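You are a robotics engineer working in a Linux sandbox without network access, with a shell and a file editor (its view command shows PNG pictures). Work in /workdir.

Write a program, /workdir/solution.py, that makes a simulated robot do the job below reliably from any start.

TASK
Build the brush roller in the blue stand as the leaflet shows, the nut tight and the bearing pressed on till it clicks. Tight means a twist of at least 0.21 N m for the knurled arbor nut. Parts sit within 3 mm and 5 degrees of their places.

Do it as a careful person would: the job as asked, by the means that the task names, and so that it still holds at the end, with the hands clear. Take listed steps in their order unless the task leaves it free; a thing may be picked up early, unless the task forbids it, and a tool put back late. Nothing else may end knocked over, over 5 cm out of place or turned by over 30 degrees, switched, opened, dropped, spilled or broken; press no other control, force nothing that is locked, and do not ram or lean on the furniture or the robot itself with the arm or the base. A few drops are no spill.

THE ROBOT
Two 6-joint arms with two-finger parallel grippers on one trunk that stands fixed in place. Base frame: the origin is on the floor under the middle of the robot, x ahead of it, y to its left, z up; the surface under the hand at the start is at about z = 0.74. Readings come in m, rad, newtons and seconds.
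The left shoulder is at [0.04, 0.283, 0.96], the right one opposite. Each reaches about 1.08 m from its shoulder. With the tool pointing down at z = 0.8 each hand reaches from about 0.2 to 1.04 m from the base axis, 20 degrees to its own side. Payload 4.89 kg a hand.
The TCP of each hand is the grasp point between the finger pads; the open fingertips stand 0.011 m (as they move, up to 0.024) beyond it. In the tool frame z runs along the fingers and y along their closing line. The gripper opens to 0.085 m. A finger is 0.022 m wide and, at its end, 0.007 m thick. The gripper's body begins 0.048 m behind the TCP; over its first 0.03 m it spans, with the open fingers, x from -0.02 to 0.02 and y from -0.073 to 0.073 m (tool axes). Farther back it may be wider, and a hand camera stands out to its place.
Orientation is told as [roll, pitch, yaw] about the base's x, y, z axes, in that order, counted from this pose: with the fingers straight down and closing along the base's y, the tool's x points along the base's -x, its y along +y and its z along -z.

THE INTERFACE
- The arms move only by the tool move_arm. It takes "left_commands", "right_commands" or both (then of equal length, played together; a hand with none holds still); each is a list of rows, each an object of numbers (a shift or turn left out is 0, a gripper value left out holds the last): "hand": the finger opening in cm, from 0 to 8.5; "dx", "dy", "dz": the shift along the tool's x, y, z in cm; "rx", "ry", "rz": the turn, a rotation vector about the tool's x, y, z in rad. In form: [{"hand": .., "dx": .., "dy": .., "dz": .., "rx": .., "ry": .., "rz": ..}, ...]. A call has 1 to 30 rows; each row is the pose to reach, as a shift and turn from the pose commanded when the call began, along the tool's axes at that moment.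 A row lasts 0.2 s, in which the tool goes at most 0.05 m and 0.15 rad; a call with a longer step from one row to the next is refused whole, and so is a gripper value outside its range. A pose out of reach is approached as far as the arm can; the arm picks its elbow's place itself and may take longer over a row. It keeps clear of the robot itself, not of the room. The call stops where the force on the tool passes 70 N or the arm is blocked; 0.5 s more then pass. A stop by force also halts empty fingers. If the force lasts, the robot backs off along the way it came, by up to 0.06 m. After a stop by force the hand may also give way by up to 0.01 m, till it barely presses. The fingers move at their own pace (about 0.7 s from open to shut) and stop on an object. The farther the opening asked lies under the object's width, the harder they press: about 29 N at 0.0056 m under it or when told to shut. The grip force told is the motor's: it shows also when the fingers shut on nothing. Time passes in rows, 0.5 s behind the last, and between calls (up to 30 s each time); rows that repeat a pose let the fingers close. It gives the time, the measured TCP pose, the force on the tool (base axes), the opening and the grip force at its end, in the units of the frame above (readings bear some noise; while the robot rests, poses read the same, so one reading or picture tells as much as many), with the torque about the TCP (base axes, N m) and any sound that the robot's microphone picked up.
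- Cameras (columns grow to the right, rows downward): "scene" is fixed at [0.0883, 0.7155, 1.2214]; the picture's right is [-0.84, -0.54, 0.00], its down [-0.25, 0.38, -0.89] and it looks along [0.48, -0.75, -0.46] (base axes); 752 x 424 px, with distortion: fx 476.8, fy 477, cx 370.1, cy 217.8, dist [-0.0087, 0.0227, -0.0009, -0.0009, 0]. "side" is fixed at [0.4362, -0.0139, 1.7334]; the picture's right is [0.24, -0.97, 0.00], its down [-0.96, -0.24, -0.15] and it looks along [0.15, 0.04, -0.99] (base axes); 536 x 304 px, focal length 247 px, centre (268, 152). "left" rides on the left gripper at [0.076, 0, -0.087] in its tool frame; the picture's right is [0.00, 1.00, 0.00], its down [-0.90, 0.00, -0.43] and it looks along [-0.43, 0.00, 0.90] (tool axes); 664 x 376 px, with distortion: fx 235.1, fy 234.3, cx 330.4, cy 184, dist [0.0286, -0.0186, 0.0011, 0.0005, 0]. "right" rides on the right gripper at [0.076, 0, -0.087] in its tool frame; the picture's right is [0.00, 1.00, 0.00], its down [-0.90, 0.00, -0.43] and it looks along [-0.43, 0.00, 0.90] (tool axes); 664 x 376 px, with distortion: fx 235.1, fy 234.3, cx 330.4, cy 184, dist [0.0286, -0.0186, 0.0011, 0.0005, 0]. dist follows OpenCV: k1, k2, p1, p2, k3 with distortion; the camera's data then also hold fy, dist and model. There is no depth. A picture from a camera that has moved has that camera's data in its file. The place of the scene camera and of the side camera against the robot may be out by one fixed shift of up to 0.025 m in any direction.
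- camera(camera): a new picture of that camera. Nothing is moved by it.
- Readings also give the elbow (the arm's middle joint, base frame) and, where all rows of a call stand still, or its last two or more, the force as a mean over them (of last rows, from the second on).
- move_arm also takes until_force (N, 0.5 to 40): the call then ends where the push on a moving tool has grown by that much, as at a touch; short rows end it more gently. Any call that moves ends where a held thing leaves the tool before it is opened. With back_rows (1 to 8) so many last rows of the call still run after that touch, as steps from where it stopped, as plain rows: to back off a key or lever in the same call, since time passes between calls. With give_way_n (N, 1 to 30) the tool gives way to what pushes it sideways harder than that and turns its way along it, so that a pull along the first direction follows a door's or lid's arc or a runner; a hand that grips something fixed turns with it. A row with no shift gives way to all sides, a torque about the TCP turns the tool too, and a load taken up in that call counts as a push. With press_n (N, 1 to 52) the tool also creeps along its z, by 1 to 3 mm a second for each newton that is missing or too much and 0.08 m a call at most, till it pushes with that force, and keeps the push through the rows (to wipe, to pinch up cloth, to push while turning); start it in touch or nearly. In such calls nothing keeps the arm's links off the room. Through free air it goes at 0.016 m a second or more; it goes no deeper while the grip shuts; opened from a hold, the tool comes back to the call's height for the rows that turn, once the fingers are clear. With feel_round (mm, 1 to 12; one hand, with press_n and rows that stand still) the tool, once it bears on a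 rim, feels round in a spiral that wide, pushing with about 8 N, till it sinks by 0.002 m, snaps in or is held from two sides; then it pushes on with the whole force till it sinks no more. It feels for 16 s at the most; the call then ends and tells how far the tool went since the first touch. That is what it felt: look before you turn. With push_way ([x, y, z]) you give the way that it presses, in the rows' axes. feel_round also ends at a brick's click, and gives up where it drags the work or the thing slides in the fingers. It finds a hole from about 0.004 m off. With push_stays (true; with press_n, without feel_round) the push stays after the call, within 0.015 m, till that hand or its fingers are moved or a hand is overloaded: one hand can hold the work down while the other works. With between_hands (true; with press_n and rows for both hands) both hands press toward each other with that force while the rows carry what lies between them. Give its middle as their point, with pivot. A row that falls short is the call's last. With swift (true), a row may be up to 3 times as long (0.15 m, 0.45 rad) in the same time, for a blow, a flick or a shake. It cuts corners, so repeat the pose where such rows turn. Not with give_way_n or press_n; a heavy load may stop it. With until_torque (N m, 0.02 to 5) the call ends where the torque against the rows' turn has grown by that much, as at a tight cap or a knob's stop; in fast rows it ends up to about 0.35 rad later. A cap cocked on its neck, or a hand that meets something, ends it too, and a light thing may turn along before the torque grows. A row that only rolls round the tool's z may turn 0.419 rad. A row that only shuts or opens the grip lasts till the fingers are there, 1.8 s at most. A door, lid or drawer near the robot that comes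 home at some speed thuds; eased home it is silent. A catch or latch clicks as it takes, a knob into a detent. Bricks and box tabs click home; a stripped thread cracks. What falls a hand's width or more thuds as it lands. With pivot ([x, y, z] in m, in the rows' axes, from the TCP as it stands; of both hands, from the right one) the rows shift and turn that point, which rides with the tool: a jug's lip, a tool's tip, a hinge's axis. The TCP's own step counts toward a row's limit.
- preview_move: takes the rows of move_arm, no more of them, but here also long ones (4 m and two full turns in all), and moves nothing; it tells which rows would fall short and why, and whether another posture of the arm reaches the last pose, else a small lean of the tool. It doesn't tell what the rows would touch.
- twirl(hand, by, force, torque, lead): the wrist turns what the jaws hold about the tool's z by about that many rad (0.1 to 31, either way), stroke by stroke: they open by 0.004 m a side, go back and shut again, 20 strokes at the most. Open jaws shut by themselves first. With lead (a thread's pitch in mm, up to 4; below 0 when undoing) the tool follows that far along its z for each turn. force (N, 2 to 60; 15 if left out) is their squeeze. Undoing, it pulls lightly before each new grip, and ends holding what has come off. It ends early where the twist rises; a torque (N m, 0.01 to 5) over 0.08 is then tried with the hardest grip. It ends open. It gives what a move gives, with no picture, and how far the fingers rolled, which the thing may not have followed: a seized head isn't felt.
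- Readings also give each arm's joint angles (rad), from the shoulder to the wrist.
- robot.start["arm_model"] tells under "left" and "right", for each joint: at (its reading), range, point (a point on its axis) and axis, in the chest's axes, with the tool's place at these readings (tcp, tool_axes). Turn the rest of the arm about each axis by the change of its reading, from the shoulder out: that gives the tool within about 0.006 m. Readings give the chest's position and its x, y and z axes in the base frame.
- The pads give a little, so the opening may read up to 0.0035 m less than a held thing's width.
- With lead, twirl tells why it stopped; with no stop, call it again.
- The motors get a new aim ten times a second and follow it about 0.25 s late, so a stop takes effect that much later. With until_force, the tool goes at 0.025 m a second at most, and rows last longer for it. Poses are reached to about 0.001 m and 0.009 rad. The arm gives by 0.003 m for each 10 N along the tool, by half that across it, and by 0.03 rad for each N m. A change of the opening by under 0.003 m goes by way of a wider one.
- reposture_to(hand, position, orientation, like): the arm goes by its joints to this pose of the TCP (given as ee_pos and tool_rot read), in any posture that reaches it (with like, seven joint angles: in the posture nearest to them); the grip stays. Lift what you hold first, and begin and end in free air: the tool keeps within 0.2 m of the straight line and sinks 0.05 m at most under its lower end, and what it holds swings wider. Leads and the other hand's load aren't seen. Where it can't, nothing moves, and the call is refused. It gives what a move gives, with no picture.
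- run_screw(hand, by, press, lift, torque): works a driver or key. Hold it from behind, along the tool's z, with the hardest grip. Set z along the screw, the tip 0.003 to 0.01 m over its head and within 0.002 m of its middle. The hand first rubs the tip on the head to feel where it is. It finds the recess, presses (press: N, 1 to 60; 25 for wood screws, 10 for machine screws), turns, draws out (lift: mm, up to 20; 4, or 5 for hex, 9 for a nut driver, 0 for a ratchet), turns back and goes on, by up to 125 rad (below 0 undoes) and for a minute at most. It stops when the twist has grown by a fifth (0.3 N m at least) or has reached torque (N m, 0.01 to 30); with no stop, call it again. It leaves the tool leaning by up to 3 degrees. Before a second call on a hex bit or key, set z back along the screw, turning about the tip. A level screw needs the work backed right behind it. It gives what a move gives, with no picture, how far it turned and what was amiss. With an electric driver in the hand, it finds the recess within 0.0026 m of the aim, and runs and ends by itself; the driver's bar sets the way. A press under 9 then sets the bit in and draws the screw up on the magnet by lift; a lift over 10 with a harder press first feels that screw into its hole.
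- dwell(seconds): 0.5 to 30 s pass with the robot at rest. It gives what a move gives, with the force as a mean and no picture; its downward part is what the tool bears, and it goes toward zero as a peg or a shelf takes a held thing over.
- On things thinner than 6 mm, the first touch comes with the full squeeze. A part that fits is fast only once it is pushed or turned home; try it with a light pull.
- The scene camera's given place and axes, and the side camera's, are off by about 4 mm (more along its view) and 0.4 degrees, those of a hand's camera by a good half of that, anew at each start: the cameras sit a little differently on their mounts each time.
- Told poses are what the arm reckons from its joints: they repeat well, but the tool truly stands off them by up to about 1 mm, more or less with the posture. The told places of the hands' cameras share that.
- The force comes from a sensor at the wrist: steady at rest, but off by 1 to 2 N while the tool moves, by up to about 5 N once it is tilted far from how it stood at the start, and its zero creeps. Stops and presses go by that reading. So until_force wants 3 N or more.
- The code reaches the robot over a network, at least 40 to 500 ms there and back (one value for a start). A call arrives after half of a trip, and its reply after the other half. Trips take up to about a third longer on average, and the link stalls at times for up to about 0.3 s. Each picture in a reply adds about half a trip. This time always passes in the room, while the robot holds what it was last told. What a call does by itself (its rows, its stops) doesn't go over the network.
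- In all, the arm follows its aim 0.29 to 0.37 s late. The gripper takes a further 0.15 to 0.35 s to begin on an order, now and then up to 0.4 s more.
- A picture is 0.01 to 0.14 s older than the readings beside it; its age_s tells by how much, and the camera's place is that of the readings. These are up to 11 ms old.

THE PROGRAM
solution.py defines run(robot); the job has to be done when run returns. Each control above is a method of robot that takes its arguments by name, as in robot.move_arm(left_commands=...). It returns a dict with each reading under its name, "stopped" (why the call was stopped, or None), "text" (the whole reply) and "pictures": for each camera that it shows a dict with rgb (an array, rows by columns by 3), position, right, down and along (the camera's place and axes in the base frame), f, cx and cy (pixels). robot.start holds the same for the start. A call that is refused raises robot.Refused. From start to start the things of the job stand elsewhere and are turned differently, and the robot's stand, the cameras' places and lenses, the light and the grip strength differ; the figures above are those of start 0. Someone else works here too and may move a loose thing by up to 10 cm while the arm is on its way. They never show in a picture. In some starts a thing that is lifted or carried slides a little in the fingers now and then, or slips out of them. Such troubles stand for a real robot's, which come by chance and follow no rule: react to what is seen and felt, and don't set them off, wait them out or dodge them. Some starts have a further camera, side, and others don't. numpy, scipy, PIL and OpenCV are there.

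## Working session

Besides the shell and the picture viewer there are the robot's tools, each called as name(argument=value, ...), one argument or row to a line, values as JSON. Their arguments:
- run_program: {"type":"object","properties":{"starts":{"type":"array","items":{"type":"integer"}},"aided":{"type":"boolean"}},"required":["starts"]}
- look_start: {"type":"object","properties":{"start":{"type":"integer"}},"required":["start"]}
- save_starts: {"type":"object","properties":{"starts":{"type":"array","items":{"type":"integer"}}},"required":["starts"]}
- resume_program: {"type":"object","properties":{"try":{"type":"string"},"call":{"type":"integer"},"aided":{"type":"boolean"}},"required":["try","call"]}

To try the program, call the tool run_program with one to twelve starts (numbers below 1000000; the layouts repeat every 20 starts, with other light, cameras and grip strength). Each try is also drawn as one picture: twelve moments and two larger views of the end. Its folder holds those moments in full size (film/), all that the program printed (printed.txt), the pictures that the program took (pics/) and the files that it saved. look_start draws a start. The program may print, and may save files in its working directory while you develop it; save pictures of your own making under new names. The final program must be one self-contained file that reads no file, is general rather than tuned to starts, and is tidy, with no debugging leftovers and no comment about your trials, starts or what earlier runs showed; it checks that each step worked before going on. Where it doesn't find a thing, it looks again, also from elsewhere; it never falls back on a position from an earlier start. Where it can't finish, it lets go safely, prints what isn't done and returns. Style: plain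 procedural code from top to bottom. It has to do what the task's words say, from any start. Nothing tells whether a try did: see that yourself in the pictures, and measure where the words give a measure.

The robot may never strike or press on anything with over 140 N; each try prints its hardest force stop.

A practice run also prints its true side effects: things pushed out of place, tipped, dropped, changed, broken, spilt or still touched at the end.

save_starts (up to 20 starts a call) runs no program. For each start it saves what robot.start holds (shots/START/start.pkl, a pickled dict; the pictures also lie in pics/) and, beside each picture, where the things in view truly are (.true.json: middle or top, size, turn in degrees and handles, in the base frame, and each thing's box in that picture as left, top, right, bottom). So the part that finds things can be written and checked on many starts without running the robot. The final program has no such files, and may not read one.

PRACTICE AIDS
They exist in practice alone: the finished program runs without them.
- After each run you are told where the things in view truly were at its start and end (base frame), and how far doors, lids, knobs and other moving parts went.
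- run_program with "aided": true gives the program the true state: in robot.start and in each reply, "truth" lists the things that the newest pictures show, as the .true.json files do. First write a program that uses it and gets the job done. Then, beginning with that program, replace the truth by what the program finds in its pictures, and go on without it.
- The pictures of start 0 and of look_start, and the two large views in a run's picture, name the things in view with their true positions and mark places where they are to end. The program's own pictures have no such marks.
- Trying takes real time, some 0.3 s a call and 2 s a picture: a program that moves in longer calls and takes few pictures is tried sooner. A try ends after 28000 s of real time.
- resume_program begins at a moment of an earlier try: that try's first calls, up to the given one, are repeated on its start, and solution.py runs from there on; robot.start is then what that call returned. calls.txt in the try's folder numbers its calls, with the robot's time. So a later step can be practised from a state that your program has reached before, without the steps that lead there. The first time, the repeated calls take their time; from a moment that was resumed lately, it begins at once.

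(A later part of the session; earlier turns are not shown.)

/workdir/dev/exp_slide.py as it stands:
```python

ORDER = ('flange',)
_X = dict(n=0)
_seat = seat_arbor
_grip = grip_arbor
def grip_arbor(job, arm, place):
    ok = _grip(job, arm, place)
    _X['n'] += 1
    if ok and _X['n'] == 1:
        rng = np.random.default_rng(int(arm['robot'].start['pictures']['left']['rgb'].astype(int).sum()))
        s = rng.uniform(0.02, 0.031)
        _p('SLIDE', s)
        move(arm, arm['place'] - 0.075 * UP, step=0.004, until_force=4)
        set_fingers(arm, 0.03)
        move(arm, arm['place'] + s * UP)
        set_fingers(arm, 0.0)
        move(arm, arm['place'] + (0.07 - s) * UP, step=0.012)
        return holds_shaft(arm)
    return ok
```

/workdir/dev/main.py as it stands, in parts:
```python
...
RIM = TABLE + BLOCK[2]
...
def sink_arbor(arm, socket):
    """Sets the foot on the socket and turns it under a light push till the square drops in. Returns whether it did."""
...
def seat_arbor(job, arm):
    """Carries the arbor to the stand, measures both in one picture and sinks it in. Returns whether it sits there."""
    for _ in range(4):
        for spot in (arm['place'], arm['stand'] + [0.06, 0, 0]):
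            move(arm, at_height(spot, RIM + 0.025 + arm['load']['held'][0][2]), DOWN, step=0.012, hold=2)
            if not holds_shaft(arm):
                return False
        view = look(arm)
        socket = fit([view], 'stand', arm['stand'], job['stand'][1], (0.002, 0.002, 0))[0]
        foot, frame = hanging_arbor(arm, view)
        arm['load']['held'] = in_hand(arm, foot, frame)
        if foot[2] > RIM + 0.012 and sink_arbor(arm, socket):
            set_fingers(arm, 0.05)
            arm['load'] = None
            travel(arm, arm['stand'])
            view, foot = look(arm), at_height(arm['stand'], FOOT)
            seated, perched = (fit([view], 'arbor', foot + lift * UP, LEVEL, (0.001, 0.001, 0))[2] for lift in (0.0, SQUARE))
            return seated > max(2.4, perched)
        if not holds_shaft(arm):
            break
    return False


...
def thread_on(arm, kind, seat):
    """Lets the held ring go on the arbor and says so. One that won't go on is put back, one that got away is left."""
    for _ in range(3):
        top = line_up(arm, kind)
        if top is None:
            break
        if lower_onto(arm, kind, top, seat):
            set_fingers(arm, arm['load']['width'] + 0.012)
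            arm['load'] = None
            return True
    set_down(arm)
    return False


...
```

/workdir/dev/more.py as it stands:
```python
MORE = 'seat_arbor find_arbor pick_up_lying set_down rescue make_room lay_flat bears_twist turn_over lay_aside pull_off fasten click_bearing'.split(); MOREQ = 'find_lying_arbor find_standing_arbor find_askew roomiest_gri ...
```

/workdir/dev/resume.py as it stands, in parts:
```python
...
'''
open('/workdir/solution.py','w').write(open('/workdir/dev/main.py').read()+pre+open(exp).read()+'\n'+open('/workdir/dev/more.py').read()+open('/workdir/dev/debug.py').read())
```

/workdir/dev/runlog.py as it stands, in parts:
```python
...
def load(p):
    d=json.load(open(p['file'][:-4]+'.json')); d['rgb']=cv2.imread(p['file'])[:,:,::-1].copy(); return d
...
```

run_program(
  starts=[60,61,62,63,64,67,71,74],
  aided=true,
)

```text
start 60: the program ran to its end; ended at 357 s after 204 calls; force stops 0; side effects: none; picture: runs/034_start60/film.png
truly, at the start (base frame, m): arbor middle [0.67, 0.21, 0.839], turned -78.0 degrees; arbor flange middle [0.587, 0.321, 0.745], turned 175.0 degrees; steel wheel brush middle [0.459, -0.085, 0.75], turned -46.0 degrees; spacer ring middle [0.551, 0.213, 0.745], turned 32.0 degrees; brass wheel brush middle [0.736, 0.058, 0.75], turned 14.0 degrees; spacer ring middle [0.657, 0.39, 0.745], turned 173.0 degrees; nylon wheel brush middle [0.614, -0.145, 0.75], turned 33.0 degrees; arbor flange middle [0.488, 0.407, 0.745], turned -37.0 degrees; knurled arbor nut middle [0.566, -0.219, 0.747], turned -105.0 degrees; ball bearing middle [0.689, -0.024, 0.745], turned -164.0 degrees; leaflet middle [0.958, 0.1, 0.873], turned -86.0 degrees
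truly, at the end (base frame, m): arbor middle [0.6, 0.05, 0.849], turned -89.0 degrees; arbor flange middle [0.6, 0.05, 0.803], turned 175.0 degrees; steel wheel brush middle [0.459, -0.085, 0.75], turned -46.0 degrees; spacer ring middle [0.551, 0.213, 0.745], turned 32.0 degrees; brass wheel brush middle [0.736, 0.058, 0.75], turned 14.0 degrees; spacer ring middle [0.657, 0.39, 0.745], turned 173.0 degrees; nylon wheel brush middle [0.614, -0.145, 0.75], turned 33.0 degrees; arbor flange middle [0.488, 0.407, 0.745], turned -37.0 degrees; knurled arbor nut middle [0.566, -0.219, 0.747], turned -105.0 degrees; ball bearing middle [0.689, -0.024, 0.745], turned -164.0 degrees
The brush roller is built.
sim time 357.4

start 61: the program ran to its end; ended at 165 s after 91 calls; force stops 0; side effects: none; picture: runs/034_start61/film.png
truly, at the start (base frame, m): arbor middle [0.72, 0.26, 0.839], turned -78.0 degrees; arbor flange middle [0.743, 0.405, 0.745], turned -168.0 degrees; steel wheel brush middle [0.799, 0.131, 0.75], turned -57.0 degrees; spacer ring middle [0.586, 0.242, 0.745], turned -49.0 degrees; brass wheel brush middle [0.537, -0.182, 0.75], turned 35.0 degrees; spacer ring middle [0.759, 0.207, 0.745], turned 90.0 degrees; nylon wheel brush middle [0.717, -0.243, 0.75], turned 152.0 degrees; arbor flange middle [0.491, 0.193, 0.745], turned -28.0 degrees; knurled arbor nut middle [0.688, -0.082, 0.747], turned 77.0 degrees; ball bearing middle [0.617, 0.011, 0.745], turned 93.0 degrees
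truly, at the end (base frame, m): arbor middle [0.65, 0.1, 0.849], turned -90.0 degrees; arbor flange middle [0.743, 0.405, 0.745], turned -168.0 degrees; steel wheel brush middle [0.799, 0.131, 0.75], turned -57.0 degrees; spacer ring middle [0.586, 0.242, 0.745], turned -49.0 degrees; brass wheel brush middle [0.537, -0.182, 0.75], turned 35.0 degrees; spacer ring middle [0.759, 0.207, 0.745], turned 90.0 degrees; nylon wheel brush middle [0.717, -0.243, 0.75], turned 152.0 degrees; arbor flange middle [0.65, 0.1, 0.803], turned -25.0 degrees; knurled arbor nut middle [0.688, -0.082, 0.747], turned 77.0 degrees; ball bearing middle [0.617, 0.011, 0.745], turned 93.0 degrees
The brush roller is built.
sim time 165.2

start 62: the program ran to its end; ended at 174 s after 91 calls; force stops 0; side effects: none; picture: runs/034_start62/film.png
truly, at the start (base frame, m): arbor middle [0.72, 0.26, 0.839], turned -78.0 degrees; arbor flange middle [0.751, 0.037, 0.745], turned -100.0 degrees; steel wheel brush middle [0.733, -0.201, 0.75], turned 20.0 degrees; spacer ring middle [0.82, 0.498, 0.745], turned -85.0 degrees; brass wheel brush middle [0.589, -0.031, 0.75], turned 21.0 degrees; spacer ring middle [0.811, 0.178, 0.745], turned -129.0 degrees; nylon wheel brush middle [0.625, -0.251, 0.75], turned 110.0 degrees; arbor flange middle [0.501, 0.018, 0.745], turned -65.0 degrees; knurled arbor nut middle [0.763, -0.107, 0.747], turned -54.0 degrees; ball bearing middle [0.52, -0.125, 0.745], turned -136.0 degrees
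truly, at the end (base frame, m): arbor middle [0.65, 0.1, 0.849], turned -89.0 degrees; arbor flange middle [0.751, 0.037, 0.745], turned -100.0 degrees; steel wheel brush middle [0.733, -0.201, 0.75], turned 20.0 degrees; spacer ring middle [0.82, 0.498, 0.745], turned -85.0 degrees; brass wheel brush middle [0.589, -0.031, 0.75], turned 21.0 degrees; spacer ring middle [0.811, 0.178, 0.745], turned -129.0 degrees; nylon wheel brush middle [0.625, -0.251, 0.75], turned 110.0 degrees; arbor flange middle [0.65, 0.1, 0.803], turned -66.0 degrees; knurled arbor nut middle [0.763, -0.107, 0.747], turned -54.0 degrees; ball bearing middle [0.52, -0.125, 0.745], turned -136.0 degrees
The brush roller is built.
sim time 174.0

start 63: the program ran to its end; ended at 223 s after 121 calls; force stops 0; side effects: none; picture: runs/034_start63/film.png
truly, at the start (base frame, m): arbor middle [0.67, 0.21, 0.839], turned -78.0 degrees; arbor flange middle [0.451, 0.173, 0.745], turned 88.0 degrees; steel wheel brush middle [0.646, -0.219, 0.75], turned 69.0 degrees; spacer ring middle [0.559, 0.253, 0.745], turned 158.0 degrees; brass wheel brush middle [0.57, -0.116, 0.75], turned 49.0 degrees; spacer ring middle [0.847, 0.23, 0.745], turned -86.0 degrees; nylon wheel brush middle [0.531, 0.14, 0.75], turned -103.0 degrees; arbor flange middle [0.576, 0.484, 0.745], turned 55.0 degrees; knurled arbor nut middle [0.777, -0.086, 0.747], turned -66.0 degrees; ball bearing middle [0.679, -0.087, 0.745], turned 21.0 degrees; leaflet middle [0.936, -0.034, 0.873], turned -84.0 degrees
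truly, at the end (base frame, m): arbor middle [0.6, 0.05, 0.849], turned -89.0 degrees; arbor flange middle [0.6, 0.05, 0.803], turned 83.0 degrees; steel wheel brush middle [0.646, -0.219, 0.75], turned 69.0 degrees; spacer ring middle [0.559, 0.253, 0.745], turned 158.0 degrees; brass wheel brush middle [0.57, -0.116, 0.75], turned 49.0 degrees; spacer ring middle [0.847, 0.23, 0.745], turned -86.0 degrees; nylon wheel brush middle [0.531, 0.14, 0.75], turned -103.0 degrees; arbor flange middle [0.576, 0.484, 0.745], turned 55.0 degrees; knurled arbor nut middle [0.777, -0.086, 0.747], turned -66.0 degrees; ball bearing middle [0.679, -0.087, 0.745], turned 21.0 degrees
The brush roller is built.
sim time 223.1

start 64: the program ran to its end; ended at 160 s after 92 calls; force stops 0; side effects: none; picture: runs/034_start64/film.png
truly, at the start (base frame, m): arbor middle [0.72, 0.16, 0.839], turned -78.0 degrees; arbor flange middle [0.78, -0.051, 0.745], turned 32.0 degrees; steel wheel brush middle [0.658, -0.093, 0.75], turned -68.0 degrees; spacer ring middle [0.698, 0.316, 0.745], turned 164.0 degrees; brass wheel brush middle [0.528, -0.037, 0.75], turned -59.0 degrees; spacer ring middle [0.655, 0.391, 0.745], turned -105.0 degrees; nylon wheel brush middle [0.725, -0.35, 0.75], turned 140.0 degrees; arbor flange middle [0.82, 0.109, 0.745], turned -73.0 degrees; knurled arbor nut middle [0.729, -0.202, 0.747], turned -171.0 degrees; ball bearing middle [0.489, -0.239, 0.745], turned -101.0 degrees
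truly, at the end (base frame, m): arbor middle [0.65, 0.0, 0.849], turned -89.0 degrees; arbor flange middle [0.65, 0.0, 0.803], turned 32.0 degrees; steel wheel brush middle [0.658, -0.093, 0.75], turned -68.0 degrees; spacer ring middle [0.698, 0.316, 0.745], turned 164.0 degrees; brass wheel brush middle [0.528, -0.037, 0.75], turned -59.0 degrees; spacer ring middle [0.655, 0.391, 0.745], turned -105.0 degrees; nylon wheel brush middle [0.725, -0.35, 0.75], turned 140.0 degrees; arbor flange middle [0.82, 0.109, 0.745], turned -73.0 degrees; knurled arbor nut middle [0.729, -0.202, 0.747], turned -171.0 degrees; ball bearing middle [0.489, -0.239, 0.745], turned -101.0 degrees
The brush roller is built.
sim time 160.1

start 67: the program ran to its end; ended at 300 s after 167 calls; force stops 0; side effects: none; picture: runs/034_start67/film.png
truly, at the start (base frame, m): arbor middle [0.72, 0.26, 0.839], turned -78.0 degrees; arbor flange middle [0.61, 0.384, 0.745], turned 100.0 degrees; steel wheel brush middle [0.728, 0.092, 0.75], turned 52.0 degrees; spacer ring middle [0.73, 0.434, 0.745], turned -63.0 degrees; brass wheel brush middle [0.822, 0.005, 0.75], turned 18.0 degrees; spacer ring middle [0.823, 0.292, 0.745], turned 35.0 degrees; nylon wheel brush middle [0.592, -0.069, 0.75], turned -70.0 degrees; arbor flange middle [0.826, 0.206, 0.745], turned 119.0 degrees; knurled arbor nut middle [0.69, -0.143, 0.747], turned 53.0 degrees; ball bearing middle [0.663, -0.285, 0.745], turned 27.0 degrees
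truly, at the end (base frame, m): arbor middle [0.65, 0.1, 0.849], turned -88.0 degrees; arbor flange middle [0.61, 0.384, 0.745], turned 100.0 degrees; steel wheel brush middle [0.728, 0.092, 0.75], turned 52.0 degrees; spacer ring middle [0.73, 0.434, 0.745], turned -63.0 degrees; brass wheel brush middle [0.822, 0.005, 0.75], turned 18.0 degrees; spacer ring middle [0.823, 0.292, 0.745], turned 35.0 degrees; nylon wheel brush middle [0.592, -0.069, 0.75], turned -70.0 degrees; arbor flange middle [0.65, 0.1, 0.803], turned 120.0 degrees; knurled arbor nut middle [0.69, -0.143, 0.747], turned 53.0 degrees; ball bearing middle [0.663, -0.285, 0.745], turned 27.0 degrees
The brush roller is built.
sim time 300.2

start 71: the program ran to its end; ended at 221 s after 124 calls; force stops 0; side effects: none; picture: runs/034_start71/film.png
truly, at the start (base frame, m): arbor middle [0.67, 0.16, 0.839], turned -78.0 degrees; arbor flange middle [0.704, -0.033, 0.745], turned -84.0 degrees; steel wheel brush middle [0.41, -0.038, 0.75], turned 46.0 degrees; spacer ring middle [0.556, 0.124, 0.745], turned 99.0 degrees; brass wheel brush middle [0.507, -0.039, 0.75], turned 117.0 degrees; spacer ring middle [0.481, 0.129, 0.745], turned -107.0 degrees; nylon wheel brush middle [0.558, -0.362, 0.75], turned 109.0 degrees; arbor flange middle [0.714, 0.062, 0.745], turned 58.0 degrees; knurled arbor nut middle [0.653, -0.177, 0.747], turned -53.0 degrees; ball bearing middle [0.505, -0.239, 0.745], turned 123.0 degrees; leaflet middle [0.894, 0.013, 0.873], turned -87.0 degrees
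truly, at the end (base frame, m): arbor middle [0.6, 0.0, 0.849], turned -89.0 degrees; arbor flange middle [0.6, 0.0, 0.803], turned -105.0 degrees; steel wheel brush middle [0.41, -0.038, 0.75], turned 46.0 degrees; spacer ring middle [0.556, 0.124, 0.745], turned 99.0 degrees; brass wheel brush middle [0.507, -0.039, 0.75], turned 117.0 degrees; spacer ring middle [0.481, 0.129, 0.745], turned -107.0 degrees; nylon wheel brush middle [0.558, -0.362, 0.75], turned 109.0 degrees; arbor flange middle [0.714, 0.062, 0.745], turned 58.0 degrees; knurled arbor nut middle [0.653, -0.177, 0.747], turned -53.0 degrees; ball bearing middle [0.505, -0.239, 0.745], turned 123.0 degrees
The brush roller is built.
sim time 220.9

start 74: the program ran to its end; ended at 576 s after 294 calls; force stops 0; side effects: none; picture: runs/034_start74/film.png
truly, at the start (base frame, m): arbor middle [0.72, 0.26, 0.839], turned -78.0 degrees; arbor flange middle [0.541, 0.128, 0.745], turned -121.0 degrees; steel wheel brush middle [0.805, 0.134, 0.75], turned 41.0 degrees; spacer ring middle [0.572, 0.222, 0.745], turned -76.0 degrees; brass wheel brush middle [0.547, -0.01, 0.75], turned 78.0 degrees; spacer ring middle [0.733, 0.184, 0.745], turned -17.0 degrees; nylon wheel brush middle [0.592, -0.209, 0.75], turned -92.0 degrees; arbor flange middle [0.628, 0.429, 0.745], turned -35.0 degrees; knurled arbor nut middle [0.769, -0.309, 0.747], turned 35.0 degrees; ball bearing middle [0.83, -0.079, 0.745], turned 55.0 degrees
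truly, at the end (base frame, m): arbor middle [0.65, 0.1, 0.849], turned -180.0 degrees; arbor flange middle [0.65, 0.1, 0.803], turned -122.0 degrees; steel wheel brush middle [0.805, 0.134, 0.75], turned 41.0 degrees; spacer ring middle [0.572, 0.222, 0.745], turned -76.0 degrees; brass wheel brush middle [0.547, -0.01, 0.75], turned 78.0 degrees; spacer ring middle [0.733, 0.184, 0.745], turned -17.0 degrees; nylon wheel brush middle [0.592, -0.209, 0.75], turned -92.0 degrees; arbor flange middle [0.628, 0.429, 0.745], turned -35.0 degrees; knurled arbor nut middle [0.769, -0.309, 0.747], turned 35.0 degrees; ball bearing middle [0.83, -0.079, 0.745], turned 55.0 degrees
The brush roller is built.
sim time 575.5
```

```bash
cd /workdir; for s in 60 61 62 63 64 67 71 74; do echo "== $s"; grep -h "SLIDE\|grip_arbor ->\|seat_arbor ->\|sink_arbor \|find_arbor ->\|set_down (\|left the tool" runs/034_start$s/log.txt | cut -c1-140; done
```

```text
== 60
  77.7      SLIDE 0.026065859391796925
  88.5    grip_arbor -> True
  97.2      sink_arbor (left [600.1  51.  740. ])
 147.9      sink_arbor -> False
 154.0      sink_arbor (left [600.4  50.8 740. ])
 205.3      sink_arbor -> False
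 211.4      sink_arbor (left [600.2  51.3 740. ])
 226.4      sink_arbor -> False
 226.4    seat_arbor -> False
 226.4    set_down (left)
 271.0    find_arbor -> ([669.8 210.4 750.2] None)
 297.2    grip_arbor -> True
 302.5      sink_arbor (left [600.5  51.2 740. ])
 316.2      sink_arbor -> True
 321.6    seat_arbor -> True
== 61
  86.3      SLIDE 0.026239254094542905
  97.9    grip_arbor -> True
 107.3      sink_arbor (left [649.  100.6 740. ])
 122.3      sink_arbor -> True
 127.8    seat_arbor -> True
== 62
  91.0      SLIDE 0.022549253420808383
 102.8    grip_arbor -> True
 112.5      sink_arbor (left [649.7 100.2 740. ])
 128.2      sink_arbor -> True
 134.4    seat_arbor -> True
== 63
  80.4      SLIDE 0.027815999522066107
  91.2    grip_arbor -> False
  91.2    set_down (left)
 134.6    find_arbor -> ([668.7 210.9 746.8] None)
 161.5    grip_arbor -> True
 166.9      sink_arbor (left [599.3  50.4 740. ])
 180.9      sink_arbor -> True
 186.6    seat_arbor -> True
== 64
  80.4      SLIDE 0.020540446252474184
  91.6    grip_arbor -> True
 100.2      sink_arbor (left [650.    0.6 740. ])
 114.2      sink_arbor -> True
 119.7    seat_arbor -> True
== 67
  78.2      SLIDE 0.029874601653845763
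  89.0    grip_arbor -> False
  89.0    set_down (left)
 130.3    find_arbor -> ([719.6 259.6 751. ] None)
 156.6    grip_arbor -> False
 156.6    set_down (left)
 196.4    find_arbor -> ([719.1 260.  750.6] None)
 222.4    grip_arbor -> True
 227.6      sink_arbor (left [649.4  99.9 740. ])
 241.5      sink_arbor -> True
 247.0    seat_arbor -> True
 261.0        #144 move_ l [825.4 205.9 943.9] [-0.2 -0.4 -0.4] F [ 0.   0.  -0.3] Tz -0.02 w 0.0 33.5  stopped in row 7 (left hand): the he
 261.0      set_down (left)
== 71
  77.7      SLIDE 0.026328623085705914
  88.5    grip_arbor -> False
  88.5    set_down (left)
 129.6    find_arbor -> ([667.6 160.4 751.8] None)
 155.3    grip_arbor -> True
 160.6      sink_arbor (left [598.8   1.1 740. ])
 174.3      sink_arbor -> True
 180.0    seat_arbor -> True
== 74
  80.8      SLIDE 0.021481855135303454
  91.8    grip_arbor -> True
 100.7      sink_arbor (left [649.4  98.9 740. ])
 153.2      sink_arbor -> False
 159.4      sink_arbor (left [649.1  99.2 740. ])
 212.7      sink_arbor -> False
 218.9      sink_arbor (left [649.2  98.9 740. ])
 271.7      sink_arbor -> False
 271.7    seat_arbor -> False
 271.7    set_down (left)
 365.4    find_arbor -> ([618. 226. 751.] 2.88)
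 399.5    set_down (left)
 462.7    find_arbor -> ([469.6 449.6 744. ] None)
 490.1    grip_arbor -> True
 500.7      sink_arbor (left [649.2  99.2 740. ])
 534.1      sink_arbor -> True
 540.2    seat_arbor -> True
```

```bash
cd /workdir && python3 - <<'E'
p='dev/main.py'; s=open(p).read()
def rep(a,b,n=1):
    global s
    assert s.count(a)==n,(a,s.count(a))
    s=s.replace(a,b)
rep('''    for _ in range(4):
        for spot in (arm['place'], arm['stand'] + [0.06, 0, 0]):''','''    for _ in range(3):
        for spot in (arm['place'], arm['stand'] + [0.06, 0, 0]):''')
rep('''        if foot[2] > RIM + 0.012 and sink_arbor(arm, socket):
''','''        if foot[2] < RIM + 0.01:
            # It has slid so far that the fingers no longer guide it.
            return False
        if sink_arbor(arm, socket):
''')
open(p,'w').write(s)
E
sed -i 's/rng.uniform(0.02, 0.031)/rng.uniform(0.012, 0.028)/' dev/exp_slide.py; cat dev/main.py dev/exp_slide.py dev/more.py dev/debug.py > solution.py; python3 -m py_compile solution.py; sed -n '/sink_arbor (left/,+6p' runs/034_start74/log.txt | cut -c1-170 | head -40; grep -B8 "sink_arbor (left" runs/034_start74/log.txt | grep "TRUTH\|fit" | cut -c1-150
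```

```text
 100.7      sink_arbor (left [649.4  98.9 740. ])
 102.9        #61 move_ l [651.2  98.3 962.8] [ 0.   0.  -0.1] F [ 0.   0.  -2.1] Tz 0.0 w 15.2 30.2  
 104.3        #62 move_ l [651.4  98.3 961.2] [ 0.   0.  -0.1] F [ 0.   0.  -2.1] Tz 0.01 w 15.2 30.5 {'until_force': 4} stopped in row 4 (left hand): the force on the to
 105.9        #63 move_ l [651.5  98.6 961.2] [-0.1  0.  -0.1] F [ 0.  -0.7  3.7] Tz 0.0 w 15.2 30.7 {'press_n': 6} 
 107.5        #64 move_ l [651.4  99.  960.8] [ 0.1 -0.1 -3.7] F [-0.5 -0.8  4.2] Tz 0.0 w 15.2 30.9 {'press_n': 6} 
 109.1        #65 move_ l [651.1  99.2 960.8] [ 0.1  0.1 -7.7] F [-0.5  0.7  4.1] Tz 0.01 w 15.2 30.8 {'press_n': 6} 
 110.7        #66 move_ l [650.6  98.5 960.9] [  0.4  -0.1 -11. ] F [1.  1.6 2.9] Tz 0.0 w 15.2 30.2 {'press_n': 6} 
 159.4      sink_arbor (left [649.1  99.2 740. ])
 161.6        #95 move_ l [645.6  98.4 969.1] [ 0.3  0.2 -0.2] F [-0.3 -0.1 -2.6] Tz 0.0 w 15.2 30.6  
 163.7        #96 move_ l [645.6  98.6 960.6] [ 0.4  0.2 -0.2] F [-0.1  0.  -2. ] Tz -0.01 w 15.2 30.5 {'until_force': 4} stopped in row 7 (left hand): the force on the t
 165.3        #97 move_ l [646.   98.6 960.5] [ 0.1 -0.4 -0.2] F [0.  0.4 3.4] Tz 0.01 w 15.2 30.7 {'press_n': 6} 
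 166.9        #98 move_ l [645.7  97.9 960.6] [-0.1 -0.3 -3.5] F [0.5 0.7 3.1] Tz -0.02 w 15.2 30.8 {'press_n': 6} 
 168.5        #99 move_ l [645.5  98.5 960.6] [-0.4  0.1 -7.6] F [-0.2  0.3  3.8] Tz 0.0 w 15.2 30.8 {'press_n': 6} 
 170.1        #100 move_ l [645.4  99.  960.5] [ -0.1   0.1 -11.3] F [-0.4 -1.   3.7] Tz -0.01 w 15.2 30.3 {'press_n': 6} 
 218.9      sink_arbor (left [649.2  98.9 740. ])
 221.1        #129 move_ l [648.4  98.8 964. ] [ 0.1  0.1 -0.2] F [ 0.1  0.  -2.2] Tz -0.01 w 15.2 30.5  
 222.7        #130 move_ l [648.6  98.8 960.3] [ 0.1  0.1 -0.2] F [ 0.7 -0.2 -2.1] Tz -0.01 w 15.2 30.4 {'until_force': 4} stopped in row 5 (left hand): the force on the 
 224.3        #131 move_ l [648.9  98.6 960.3] [-0.2 -0.2  0.1] F [0.2 0.5 3.4] Tz 0.0 w 15.2 30.3 {'press_n': 6} 
 225.9        #132 move_ l [648.2  97.9 960.4] [ 0.  -0.1 -3.7] F [-0.3  0.3  3.2] Tz -0.01 w 15.2 30.2 {'press_n': 6} 
 227.5        #133 move_ l [648.4  98.7 960.3] [-0.2 -0.3 -7.6] F [0.1 0.1 3.5] Tz -0.02 w 15.2 31.0 {'press_n': 6} 
 229.2        #134 move_ l [648.2  98.9 960.3] [  0.    0.1 -11.2] F [-0.1 -0.6  3.9] Tz 0.0 w 15.2 30.4 {'press_n': 6} 
 500.7      sink_arbor (left [649.2  99.2 740. ])
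 502.9        #252 move_ l [651.   99.5 941. ] [ 0.3  0.1 -0.2] F [ 0.2  0.6 -1.8] Tz -0.01 w 15.6 30.5  
 504.6        #253 move_ l [650.6  99.3 936.2] [ 0.2  0.  -0.2] F [ 0.4  0.  -1.5] Tz -0.02 w 15.6 31.0 {'until_force': 4} stopped in row 5 (left hand): the force on the 
 506.2        #254 move_ l [650.5  99.1 936.2] [ 0.3 -0.1 -0.2] F [0.5 0.1 3.6] Tz 0.01 w 15.6 30.6 {'press_n': 6} 
 507.8        #255 move_ l [649.6  99.1 936.1] [ 0.  -0.5 -4.3] F [0.4 0.8 4.8] Tz 0.0 w 15.6 30.1 {'press_n': 6} 
 509.4        #256 move_ l [649.8  99.1 936.2] [-0.1  0.  -7.9] F [1.  0.9 2.8] Tz 0.0 w 15.6 30.6 {'press_n': 6} 
 511.1        #257 move_ l [649.8  98.7 936.2] [  0.1   0.1 -11.7] F [-0.1  0.3  3.8] Tz -0.01 w 15.6 31.1 {'press_n': 6} 
 100.7           TRUTH arbor [0.711, 0.1, 0.905] yaw -78.0 tilt 0 [0.814, 0.996]
 100.7      fit ((.) stand) -> ([649.4  98.9 740. ] R[ 0.   0.  -0.2] 4.722)
 100.7      fit ((.) arbor) -> ([707.6  99.4 817.3] R[ 0.  0. -0.] 4.813)
 100.7      fit ((.) arbor) -> ([715.1  98.9 806.6] R[ 0.  0. -0.] 4.156)
 100.7      fit ((.) arbor) -> ([706.8  99.4 816.3] R[ 0.   0.6 -0. ] 4.867)
 159.4           TRUTH arbor [0.711, 0.102, 0.903] yaw -78.0 tilt 2 [0.812, 0.995]
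 159.4      fit ((.) stand) -> ([649.1  99.2 740. ] R[ 0.   0.  -0.2] 4.791)
 159.4      fit ((.) arbor) -> ([714.  101.6 809.2] R[ 0.5 -0.2  0.4] 3.995)
 159.4      fit ((.) arbor) -> ([712.8 101.7 803. ] R[ 0.5 -0.2  0.4] 3.704)
 159.4      fit ((.) arbor) -> ([717.5 101.6 805.1] R[0.5 0.3 0.4] 4.156)
 218.9           TRUTH arbor [0.712, 0.1, 0.907] yaw -78.0 tilt 2 [0.815, 0.998]
 218.9      fit ((.) stand) -> ([649.2  98.9 740. ] R[ 0.   0.  -0.2] 4.709)
 218.9      fit ((.) arbor) -> ([709.1 100.1 815.2] R[ 0.1  0.1 -0.1] 4.55)
 218.9      fit ((.) arbor) -> ([717.3  99.6 801.9] R[ 0.1  0.1 -0.1] 3.981)
 218.9      fit ((.) arbor) -> ([710.  100.1 816. ] R[ 0.1 -0.4 -0.1] 4.591)
 500.7           TRUTH arbor [0.71, 0.1, 0.905] yaw -123.0 tilt 0 [0.814, 0.997]
 500.7      fit ((.) stand) -> ([649.2  99.2 740. ] R[ 0.   0.  -0.2] 4.747)
 500.7      fit ((.) arbor) -> ([709.1  99.4 815. ] R[-0.1  0.1  0.5] 5.295)
 500.7      fit ((.) arbor) -> ([712.1  99.4 789.2] R[-0.1  0.1  0.5] 4.147)
 500.7      fit ((.) arbor) -> ([705.4  99.4 814. ] R[-0.1  1.7  0.5] 5.469)
```

run_program(
  starts=[60,62,65,66,68,69,72,74],
  aided=true,
)

```text
start 60: the program ran to its end; ended at 226 s after 124 calls; force stops 0; side effects: none; picture: runs/035_start60/film.png
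truly, at the start (base frame, m): arbor middle [0.67, 0.21, 0.839], turned -78.0 degrees; arbor flange middle [0.587, 0.321, 0.745], turned 175.0 degrees; steel wheel brush middle [0.459, -0.085, 0.75], turned -46.0 degrees; spacer ring middle [0.551, 0.213, 0.745], turned 32.0 degrees; brass wheel brush middle [0.736, 0.058, 0.75], turned 14.0 degrees; spacer ring middle [0.657, 0.39, 0.745], turned 173.0 degrees; nylon wheel brush middle [0.614, -0.145, 0.75], turned 33.0 degrees; arbor flange middle [0.488, 0.407, 0.745], turned -37.0 degrees; knurled arbor nut middle [0.566, -0.219, 0.747], turned -105.0 degrees; ball bearing middle [0.689, -0.024, 0.745], turned -164.0 degrees; leaflet middle [0.958, 0.1, 0.873], turned -86.0 degrees
truly, at the end (base frame, m): arbor middle [0.6, 0.05, 0.849], turned -90.0 degrees; arbor flange middle [0.6, 0.05, 0.803], turned 175.0 degrees; steel wheel brush middle [0.459, -0.085, 0.75], turned -46.0 degrees; spacer ring middle [0.551, 0.213, 0.745], turned 32.0 degrees; brass wheel brush middle [0.736, 0.058, 0.75], turned 14.0 degrees; spacer ring middle [0.657, 0.39, 0.745], turned 173.0 degrees; nylon wheel brush middle [0.614, -0.145, 0.75], turned 33.0 degrees; arbor flange middle [0.488, 0.407, 0.745], turned -37.0 degrees; knurled arbor nut middle [0.566, -0.219, 0.747], turned -105.0 degrees; ball bearing middle [0.689, -0.024, 0.745], turned -164.0 degrees
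The brush roller is built.
sim time 226.3

start 62: the program ran to its end; ended at 260 s after 126 calls; force stops 0; side effects: none; picture: runs/035_start62/film.png
truly, at the start (base frame, m): arbor middle [0.72, 0.26, 0.839], turned -78.0 degrees; arbor flange middle [0.751, 0.037, 0.745], turned -100.0 degrees; steel wheel brush middle [0.733, -0.201, 0.75], turned 20.0 degrees; spacer ring middle [0.82, 0.498, 0.745], turned -85.0 degrees; brass wheel brush middle [0.589, -0.031, 0.75], turned 21.0 degrees; spacer ring middle [0.811, 0.178, 0.745], turned -129.0 degrees; nylon wheel brush middle [0.625, -0.251, 0.75], turned 110.0 degrees; arbor flange middle [0.501, 0.018, 0.745], turned -65.0 degrees; knurled arbor nut middle [0.763, -0.107, 0.747], turned -54.0 degrees; ball bearing middle [0.52, -0.125, 0.745], turned -136.0 degrees
truly, at the end (base frame, m): arbor middle [0.65, 0.1, 0.849], turned -90.0 degrees; arbor flange middle [0.65, 0.1, 0.803], turned -97.0 degrees; steel wheel brush middle [0.733, -0.201, 0.75], turned 20.0 degrees; spacer ring middle [0.82, 0.498, 0.745], turned -85.0 degrees; brass wheel brush middle [0.589, -0.031, 0.75], turned 21.0 degrees; spacer ring middle [0.811, 0.178, 0.745], turned -129.0 degrees; nylon wheel brush middle [0.625, -0.251, 0.75], turned 110.0 degrees; arbor flange middle [0.501, 0.018, 0.745], turned -65.0 degrees; knurled arbor nut middle [0.763, -0.107, 0.747], turned -54.0 degrees; ball bearing middle [0.52, -0.125, 0.745], turned -136.0 degrees
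The brush roller is built.
sim time 260.2

start 65: the program ran to its end; ended at 222 s after 124 calls; force stops 0; side effects: none; picture: runs/035_start65/film.png
truly, at the start (base frame, m): arbor middle [0.77, 0.21, 0.839], turned -78.0 degrees; arbor flange middle [0.838, 0.035, 0.745], turned 74.0 degrees; steel wheel brush middle [0.871, -0.06, 0.75], turned 133.0 degrees; spacer ring middle [0.86, 0.12, 0.745], turned -121.0 degrees; brass wheel brush middle [0.797, -0.329, 0.75], turned -32.0 degrees; spacer ring middle [0.547, 0.107, 0.745], turned -53.0 degrees; nylon wheel brush middle [0.625, -0.155, 0.75], turned -54.0 degrees; arbor flange middle [0.786, 0.328, 0.745], turned -48.0 degrees; knurled arbor nut middle [0.695, -0.077, 0.747], turned -118.0 degrees; ball bearing middle [0.787, -0.188, 0.745], turned -55.0 degrees
truly, at the end (base frame, m): arbor middle [0.7, 0.05, 0.849], turned -89.0 degrees; arbor flange middle [0.7, 0.05, 0.803], turned 77.0 degrees; steel wheel brush middle [0.871, -0.06, 0.75], turned 133.0 degrees; spacer ring middle [0.86, 0.12, 0.745], turned -121.0 degrees; brass wheel brush middle [0.797, -0.329, 0.75], turned -32.0 degrees; spacer ring middle [0.547, 0.107, 0.745], turned -53.0 degrees; nylon wheel brush middle [0.625, -0.155, 0.75], turned -54.0 degrees; arbor flange middle [0.786, 0.328, 0.745], turned -48.0 degrees; knurled arbor nut middle [0.695, -0.077, 0.747], turned -118.0 degrees; ball bearing middle [0.787, -0.188, 0.745], turned -55.0 degrees
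The brush roller is built.
sim time 222.3

start 66: the program ran to its end; ended at 226 s after 125 calls; force stops 0; side effects: none; picture: runs/035_start66/film.png
truly, at the start (base frame, m): arbor middle [0.67, 0.26, 0.839], turned -78.0 degrees; arbor flange middle [0.503, -0.024, 0.745], turned -121.0 degrees; steel wheel brush middle [0.442, -0.322, 0.75], turned 100.0 degrees; spacer ring middle [0.696, 0.178, 0.745], turned -85.0 degrees; brass wheel brush middle [0.754, 0.095, 0.75], turned 126.0 degrees; spacer ring middle [0.744, 0.301, 0.745], turned 82.0 degrees; nylon wheel brush middle [0.509, -0.148, 0.75], turned -148.0 degrees; arbor flange middle [0.568, 0.398, 0.745], turned 88.0 degrees; knurled arbor nut middle [0.81, -0.315, 0.747], turned -94.0 degrees; ball bearing middle [0.691, -0.093, 0.745], turned 50.0 degrees; leaflet middle [0.931, 0.079, 0.873], turned -89.0 degrees
truly, at the end (base frame, m): arbor middle [0.6, 0.1, 0.849], turned -89.0 degrees; arbor flange middle [0.6, 0.1, 0.803], turned -122.0 degrees; steel wheel brush middle [0.442, -0.322, 0.75], turned 100.0 degrees; spacer ring middle [0.696, 0.178, 0.745], turned -85.0 degrees; brass wheel brush middle [0.754, 0.095, 0.75], turned 126.0 degrees; spacer ring middle [0.744, 0.301, 0.745], turned 82.0 degrees; nylon wheel brush middle [0.509, -0.148, 0.75], turned -148.0 degrees; arbor flange middle [0.568, 0.398, 0.745], turned 88.0 degrees; knurled arbor nut middle [0.81, -0.315, 0.747], turned -94.0 degrees; ball bearing middle [0.691, -0.093, 0.745], turned 50.0 degrees
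The brush roller is built.
sim time 226.2

start 68: the program ran to its end; ended at 241 s after 125 calls; force stops 0; side effects: none; picture: runs/035_start68/film.png
truly, at the start (base frame, m): arbor middle [0.67, 0.21, 0.839], turned -78.0 degrees; arbor flange middle [0.728, -0.026, 0.745], turned -40.0 degrees; steel wheel brush middle [0.477, -0.034, 0.75], turned 136.0 degrees; spacer ring middle [0.645, 0.421, 0.745], turned 30.0 degrees; brass wheel brush middle [0.642, -0.182, 0.75], turned -22.0 degrees; spacer ring middle [0.806, 0.061, 0.745], turned 55.0 degrees; nylon wheel brush middle [0.397, -0.177, 0.75], turned -94.0 degrees; arbor flange middle [0.519, 0.258, 0.745], turned 51.0 degrees; knurled arbor nut middle [0.727, -0.194, 0.747], turned -63.0 degrees; ball bearing middle [0.621, -0.088, 0.745], turned -69.0 degrees; leaflet middle [0.976, 0.084, 0.873], turned -97.0 degrees; supply carton middle [1.025, -0.46, 0.79], turned -94.0 degrees
truly, at the end (base frame, m): arbor middle [0.6, 0.05, 0.849], turned -89.0 degrees; arbor flange middle [0.6, 0.051, 0.803], turned -42.0 degrees; steel wheel brush middle [0.477, -0.034, 0.75], turned 136.0 degrees; spacer ring middle [0.645, 0.421, 0.745], turned 30.0 degrees; brass wheel brush middle [0.642, -0.182, 0.75], turned -22.0 degrees; spacer ring middle [0.806, 0.061, 0.745], turned 55.0 degrees; nylon wheel brush middle [0.397, -0.177, 0.75], turned -94.0 degrees; arbor flange middle [0.519, 0.258, 0.745], turned 51.0 degrees; knurled arbor nut middle [0.727, -0.194, 0.747], turned -63.0 degrees; ball bearing middle [0.621, -0.088, 0.745], turned -69.0 degrees
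The brush roller is built.
sim time 240.9

start 69: the program ran to its end; ended at 242 s after 124 calls; force stops 0; side effects: none; picture: runs/035_start69/film.png
truly, at the start (base frame, m): arbor middle [0.72, 0.21, 0.839], turned -78.0 degrees; arbor flange middle [0.627, 0.292, 0.745], turned 161.0 degrees; steel wheel brush middle [0.54, -0.266, 0.75], turned 65.0 degrees; spacer ring middle [0.818, 0.056, 0.745], turned -158.0 degrees; brass wheel brush middle [0.498, 0.09, 0.75], turned 120.0 degrees; spacer ring middle [0.584, 0.226, 0.745], turned 75.0 degrees; nylon wheel brush middle [0.793, -0.113, 0.75], turned -86.0 degrees; arbor flange middle [0.866, 0.338, 0.745], turned 128.0 degrees; knurled arbor nut middle [0.647, -0.178, 0.747], turned 124.0 degrees; ball bearing middle [0.726, -0.034, 0.745], turned -156.0 degrees
truly, at the end (base frame, m): arbor middle [0.65, 0.05, 0.849], turned -90.0 degrees; arbor flange middle [0.65, 0.05, 0.803], turned 171.0 degrees; steel wheel brush middle [0.54, -0.266, 0.75], turned 65.0 degrees; spacer ring middle [0.818, 0.056, 0.745], turned -158.0 degrees; brass wheel brush middle [0.498, 0.09, 0.75], turned 120.0 degrees; spacer ring middle [0.584, 0.226, 0.745], turned 75.0 degrees; nylon wheel brush middle [0.793, -0.113, 0.75], turned -86.0 degrees; arbor flange middle [0.866, 0.338, 0.745], turned 128.0 degrees; knurled arbor nut middle [0.647, -0.178, 0.747], turned 124.0 degrees; ball bearing middle [0.726, -0.034, 0.745], turned -156.0 degrees
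The brush roller is built.
sim time 242.3

start 72: the program ran to its end; ended at 239 s after 124 calls; force stops 0; side effects: none; picture: runs/035_start72/film.png
truly, at the start (base frame, m): arbor middle [0.72, 0.11, 0.839], turned -78.0 degrees; arbor flange middle [0.565, 0.184, 0.745], turned 164.0 degrees; steel wheel brush middle [0.696, -0.313, 0.75], turned -97.0 degrees; spacer ring middle [0.841, 0.041, 0.745], turned 70.0 degrees; brass wheel brush middle [0.796, -0.141, 0.75], turned -98.0 degrees; spacer ring middle [0.715, 0.295, 0.745], turned -86.0 degrees; nylon wheel brush middle [0.501, -0.381, 0.75], turned 74.0 degrees; arbor flange middle [0.797, 0.183, 0.745], turned 131.0 degrees; knurled arbor nut middle [0.86, -0.335, 0.747], turned 75.0 degrees; ball bearing middle [0.504, -0.125, 0.745], turned 169.0 degrees
truly, at the end (base frame, m): arbor middle [0.65, -0.05, 0.849], turned -90.0 degrees; arbor flange middle [0.565, 0.184, 0.745], turned 164.0 degrees; steel wheel brush middle [0.696, -0.313, 0.75], turned -97.0 degrees; spacer ring middle [0.841, 0.041, 0.745], turned 70.0 degrees; brass wheel brush middle [0.796, -0.141, 0.75], turned -98.0 degrees; spacer ring middle [0.715, 0.295, 0.745], turned -86.0 degrees; nylon wheel brush middle [0.501, -0.381, 0.75], turned 74.0 degrees; arbor flange middle [0.65, -0.05, 0.803], turned 141.0 degrees; knurled arbor nut middle [0.86, -0.335, 0.747], turned 75.0 degrees; ball bearing middle [0.504, -0.125, 0.745], turned 169.0 degrees
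The brush roller is built.
sim time 239.4

start 74: the program ran to its end; ended at 219 s after 120 calls; force stops 0; side effects: none; picture: runs/035_start74/film.png
truly, at the start (base frame, m): arbor middle [0.72, 0.26, 0.839], turned -78.0 degrees; arbor flange middle [0.541, 0.128, 0.745], turned -121.0 degrees; steel wheel brush middle [0.805, 0.134, 0.75], turned 41.0 degrees; spacer ring middle [0.572, 0.222, 0.745], turned -76.0 degrees; brass wheel brush middle [0.547, -0.01, 0.75], turned 78.0 degrees; spacer ring middle [0.733, 0.184, 0.745], turned -17.0 degrees; nylon wheel brush middle [0.592, -0.209, 0.75], turned -92.0 degrees; arbor flange middle [0.628, 0.429, 0.745], turned -35.0 degrees; knurled arbor nut middle [0.769, -0.309, 0.747], turned 35.0 degrees; ball bearing middle [0.83, -0.079, 0.745], turned 55.0 degrees
truly, at the end (base frame, m): arbor middle [0.65, 0.1, 0.849], turned -90.0 degrees; arbor flange middle [0.65, 0.1, 0.803], turned -122.0 degrees; steel wheel brush middle [0.805, 0.134, 0.75], turned 41.0 degrees; spacer ring middle [0.572, 0.222, 0.745], turned -76.0 degrees; brass wheel brush middle [0.547, -0.01, 0.75], turned 78.0 degrees; spacer ring middle [0.733, 0.184, 0.745], turned -17.0 degrees; nylon wheel brush middle [0.592, -0.209, 0.75], turned -92.0 degrees; arbor flange middle [0.628, 0.429, 0.745], turned -35.0 degrees; knurled arbor nut middle [0.769, -0.309, 0.747], turned 35.0 degrees; ball bearing middle [0.83, -0.079, 0.745], turned 55.0 degrees
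The brush roller is built.
sim time 219.1
```

```bash
cd /workdir; cp dev/main.py dev/v7.py; for s in 60 62 65 66 68 69 72 74; do echo "== $s"; grep -h "SLIDE\|seat_arbor ->\|sink_arbor ->\|find_arbor ->\|left the tool" runs/035_start$s/log.txt | cut -c1-110; done; awk 'length>125{print FILENAME": "FNR": "length}' dev/main.py; python3 - <<'E'
import ast,re
s=open('/workdir/dev/main.py').read(); t=ast.parse(s)
names=[n.name for n in t.body if isinstance(n,ast.FunctionDef)]
for n in t.body:
    if isinstance(n,ast.Assign):
        names+=[x.id for x in ast.walk(n.targets[0]) if isinstance(x,ast.Name)]
for n in names:
    if len(re.findall(r'\b'+n+r'\b',s))<2: print('unused',n)
for f in [n for n in t.body if isinstance(n,ast.FunctionDef)]:
    st={x.id for x in ast.walk(f) if isinstance(x,ast.Name) and isinstance(x.ctx,ast.Store)}|{a.arg for a in f.args.args}
    ld={x.id for x in ast.walk(f) if isinstance(x,ast.Name) and isinstance(x.ctx,ast.Load)}
    if st-ld-{'_'}: print(f.name,'unused locals',st-ld-{'_'})
    import builtins
    inner={a.arg for x in ast.walk(f) if isinstance(x,(ast.Lambda,ast.FunctionDef)) for a in x.args.args+([x.args.kwarg] if x.args.kwarg else [])+([x.args.vararg] if x.args.vararg else [])}|{x.name for x in ast.walk(f) if isinstance(x,(ast.FunctionDef,ast.ExceptHandler))}
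    und=ld-st-inner-set(names)-set(dir(builtins))-{'np','cv2','re','Rotation','least_squares'}
    if und: print(f.name,'undefined',und)
E
```

```text
== 60
  77.9      SLIDE 0.020823068206250073
  94.2    seat_arbor -> False
 138.8    find_arbor -> ([669.1 210.7 746.6] None)
 184.7      sink_arbor -> True
 190.1    seat_arbor -> True
== 62
  93.3      SLIDE 0.019410379095147805
 111.2    seat_arbor -> False
 161.6    find_arbor -> ([718.2 260.2 750.3] None)
 212.9      sink_arbor -> True
 219.3    seat_arbor -> True
== 65
  78.2      SLIDE 0.01955341775593368
  94.3    seat_arbor -> False
 136.9    find_arbor -> ([768.9 211.3 744.3] None)
 183.2      sink_arbor -> True
 188.7    seat_arbor -> True
== 66
  75.6      SLIDE 0.01933410739428508
  91.2    seat_arbor -> False
 135.6    find_arbor -> ([669.6 259.8 749.9] None)
 181.9      sink_arbor -> True
 187.4    seat_arbor -> True
== 68
  83.8      SLIDE 0.02002405717041245
 100.2    seat_arbor -> False
 145.7    find_arbor -> ([668.9 210.4 750.3] None)
 193.4      sink_arbor -> True
 199.1    seat_arbor -> True
== 69
  84.5      SLIDE 0.01911218073837317
 101.6    seat_arbor -> False
 150.1    find_arbor -> ([718.4 210.2 745.9] None)
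 198.8      sink_arbor -> True
 204.8    seat_arbor -> True
== 72
  84.3      SLIDE 0.01341761877423705
 101.0    seat_arbor -> False
 147.7    find_arbor -> ([718.  110.7 742.3] None)
 195.6      sink_arbor -> True
 201.8    seat_arbor -> True
== 74
  80.8      SLIDE 0.016495493384088282
 131.8    find_arbor -> ([718.7 258.4 747.3] None)
 178.7      sink_arbor -> True
 184.4    seat_arbor -> True
unused run
```

```bash
cd /workdir && ls shots | tr '\n' ' '; ls shots/0 shots/0/pics; python3 - <<'E'
import json,glob
for s in range(20):
    for f in sorted(glob.glob(f'shots/{s}/pics/*.true.json')):
        T=json.load(open(f)); T=T if isinstance(T,list) else T.get('things',T)
        for t in T:
            if t['name']=='leaflet': print(s,f.split('_')[-1][:5],t.get('box') or t.get('picture_box') or t)
E
```

```text
0 1 10 11 12 13 14 15 16 17 18 19 2 20 21 22 23 24 25 26 27 28 29 3 30 31 32 33 34 35 36 37 38 39 4 5 6 7 8 9 shots/0:
pics
start.pkl

shots/0/pics:
000_left.json
000_left.png
000_left.true.json
000_right.json
000_right.png
000_right.true.json
000_scene.json
000_scene.png
000_scene.true.json
000_side.json
000_side.png
000_side.true.json
6 left. [88, 217, 348, 417]
6 right [451, 229, 712, 454]
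6 scene [65, 70, 304, 278]
6 side. [157, 0, 303, 73]
8 left. [74, 218, 372, 455]
8 right [361, 263, 552, 453]
8 scene [6, 83, 253, 321]
8 side. [200, 0, 322, 78]
18 left. [91, 233, 410, 455]
18 right [395, 254, 656, 451]
18 scene [371, 69, 567, 266]
18 side. [115, 174, 244, 304]
19 left. [210, 250, 447, 390]
19 right [422, 238, 707, 454]
19 scene [19, 85, 287, 282]
19 side. [271, 232, 514, 304]
```

```bash
cd /workdir && python3 - <<'E'
import cv2,numpy as np
ims=[cv2.resize(cv2.imread(f'shots/{s}/pics/000_scene.png'),(480,270),interpolation=cv2.INTER_AREA) for s in range(20)]
for s,i in enumerate(ims): cv2.putText(i,str(s),(5,20),0,0.7,(0,0,255),2)
cv2.imwrite('/tmp/m.png',np.vstack([np.hstack(ims[r*4:r*4+4]) for r in range(5)]))
E
ls *.md dev/*.md 2>/dev/null; ls
```

```text
__pycache__
dev
pics
runs
shots
solution.py
start0
```

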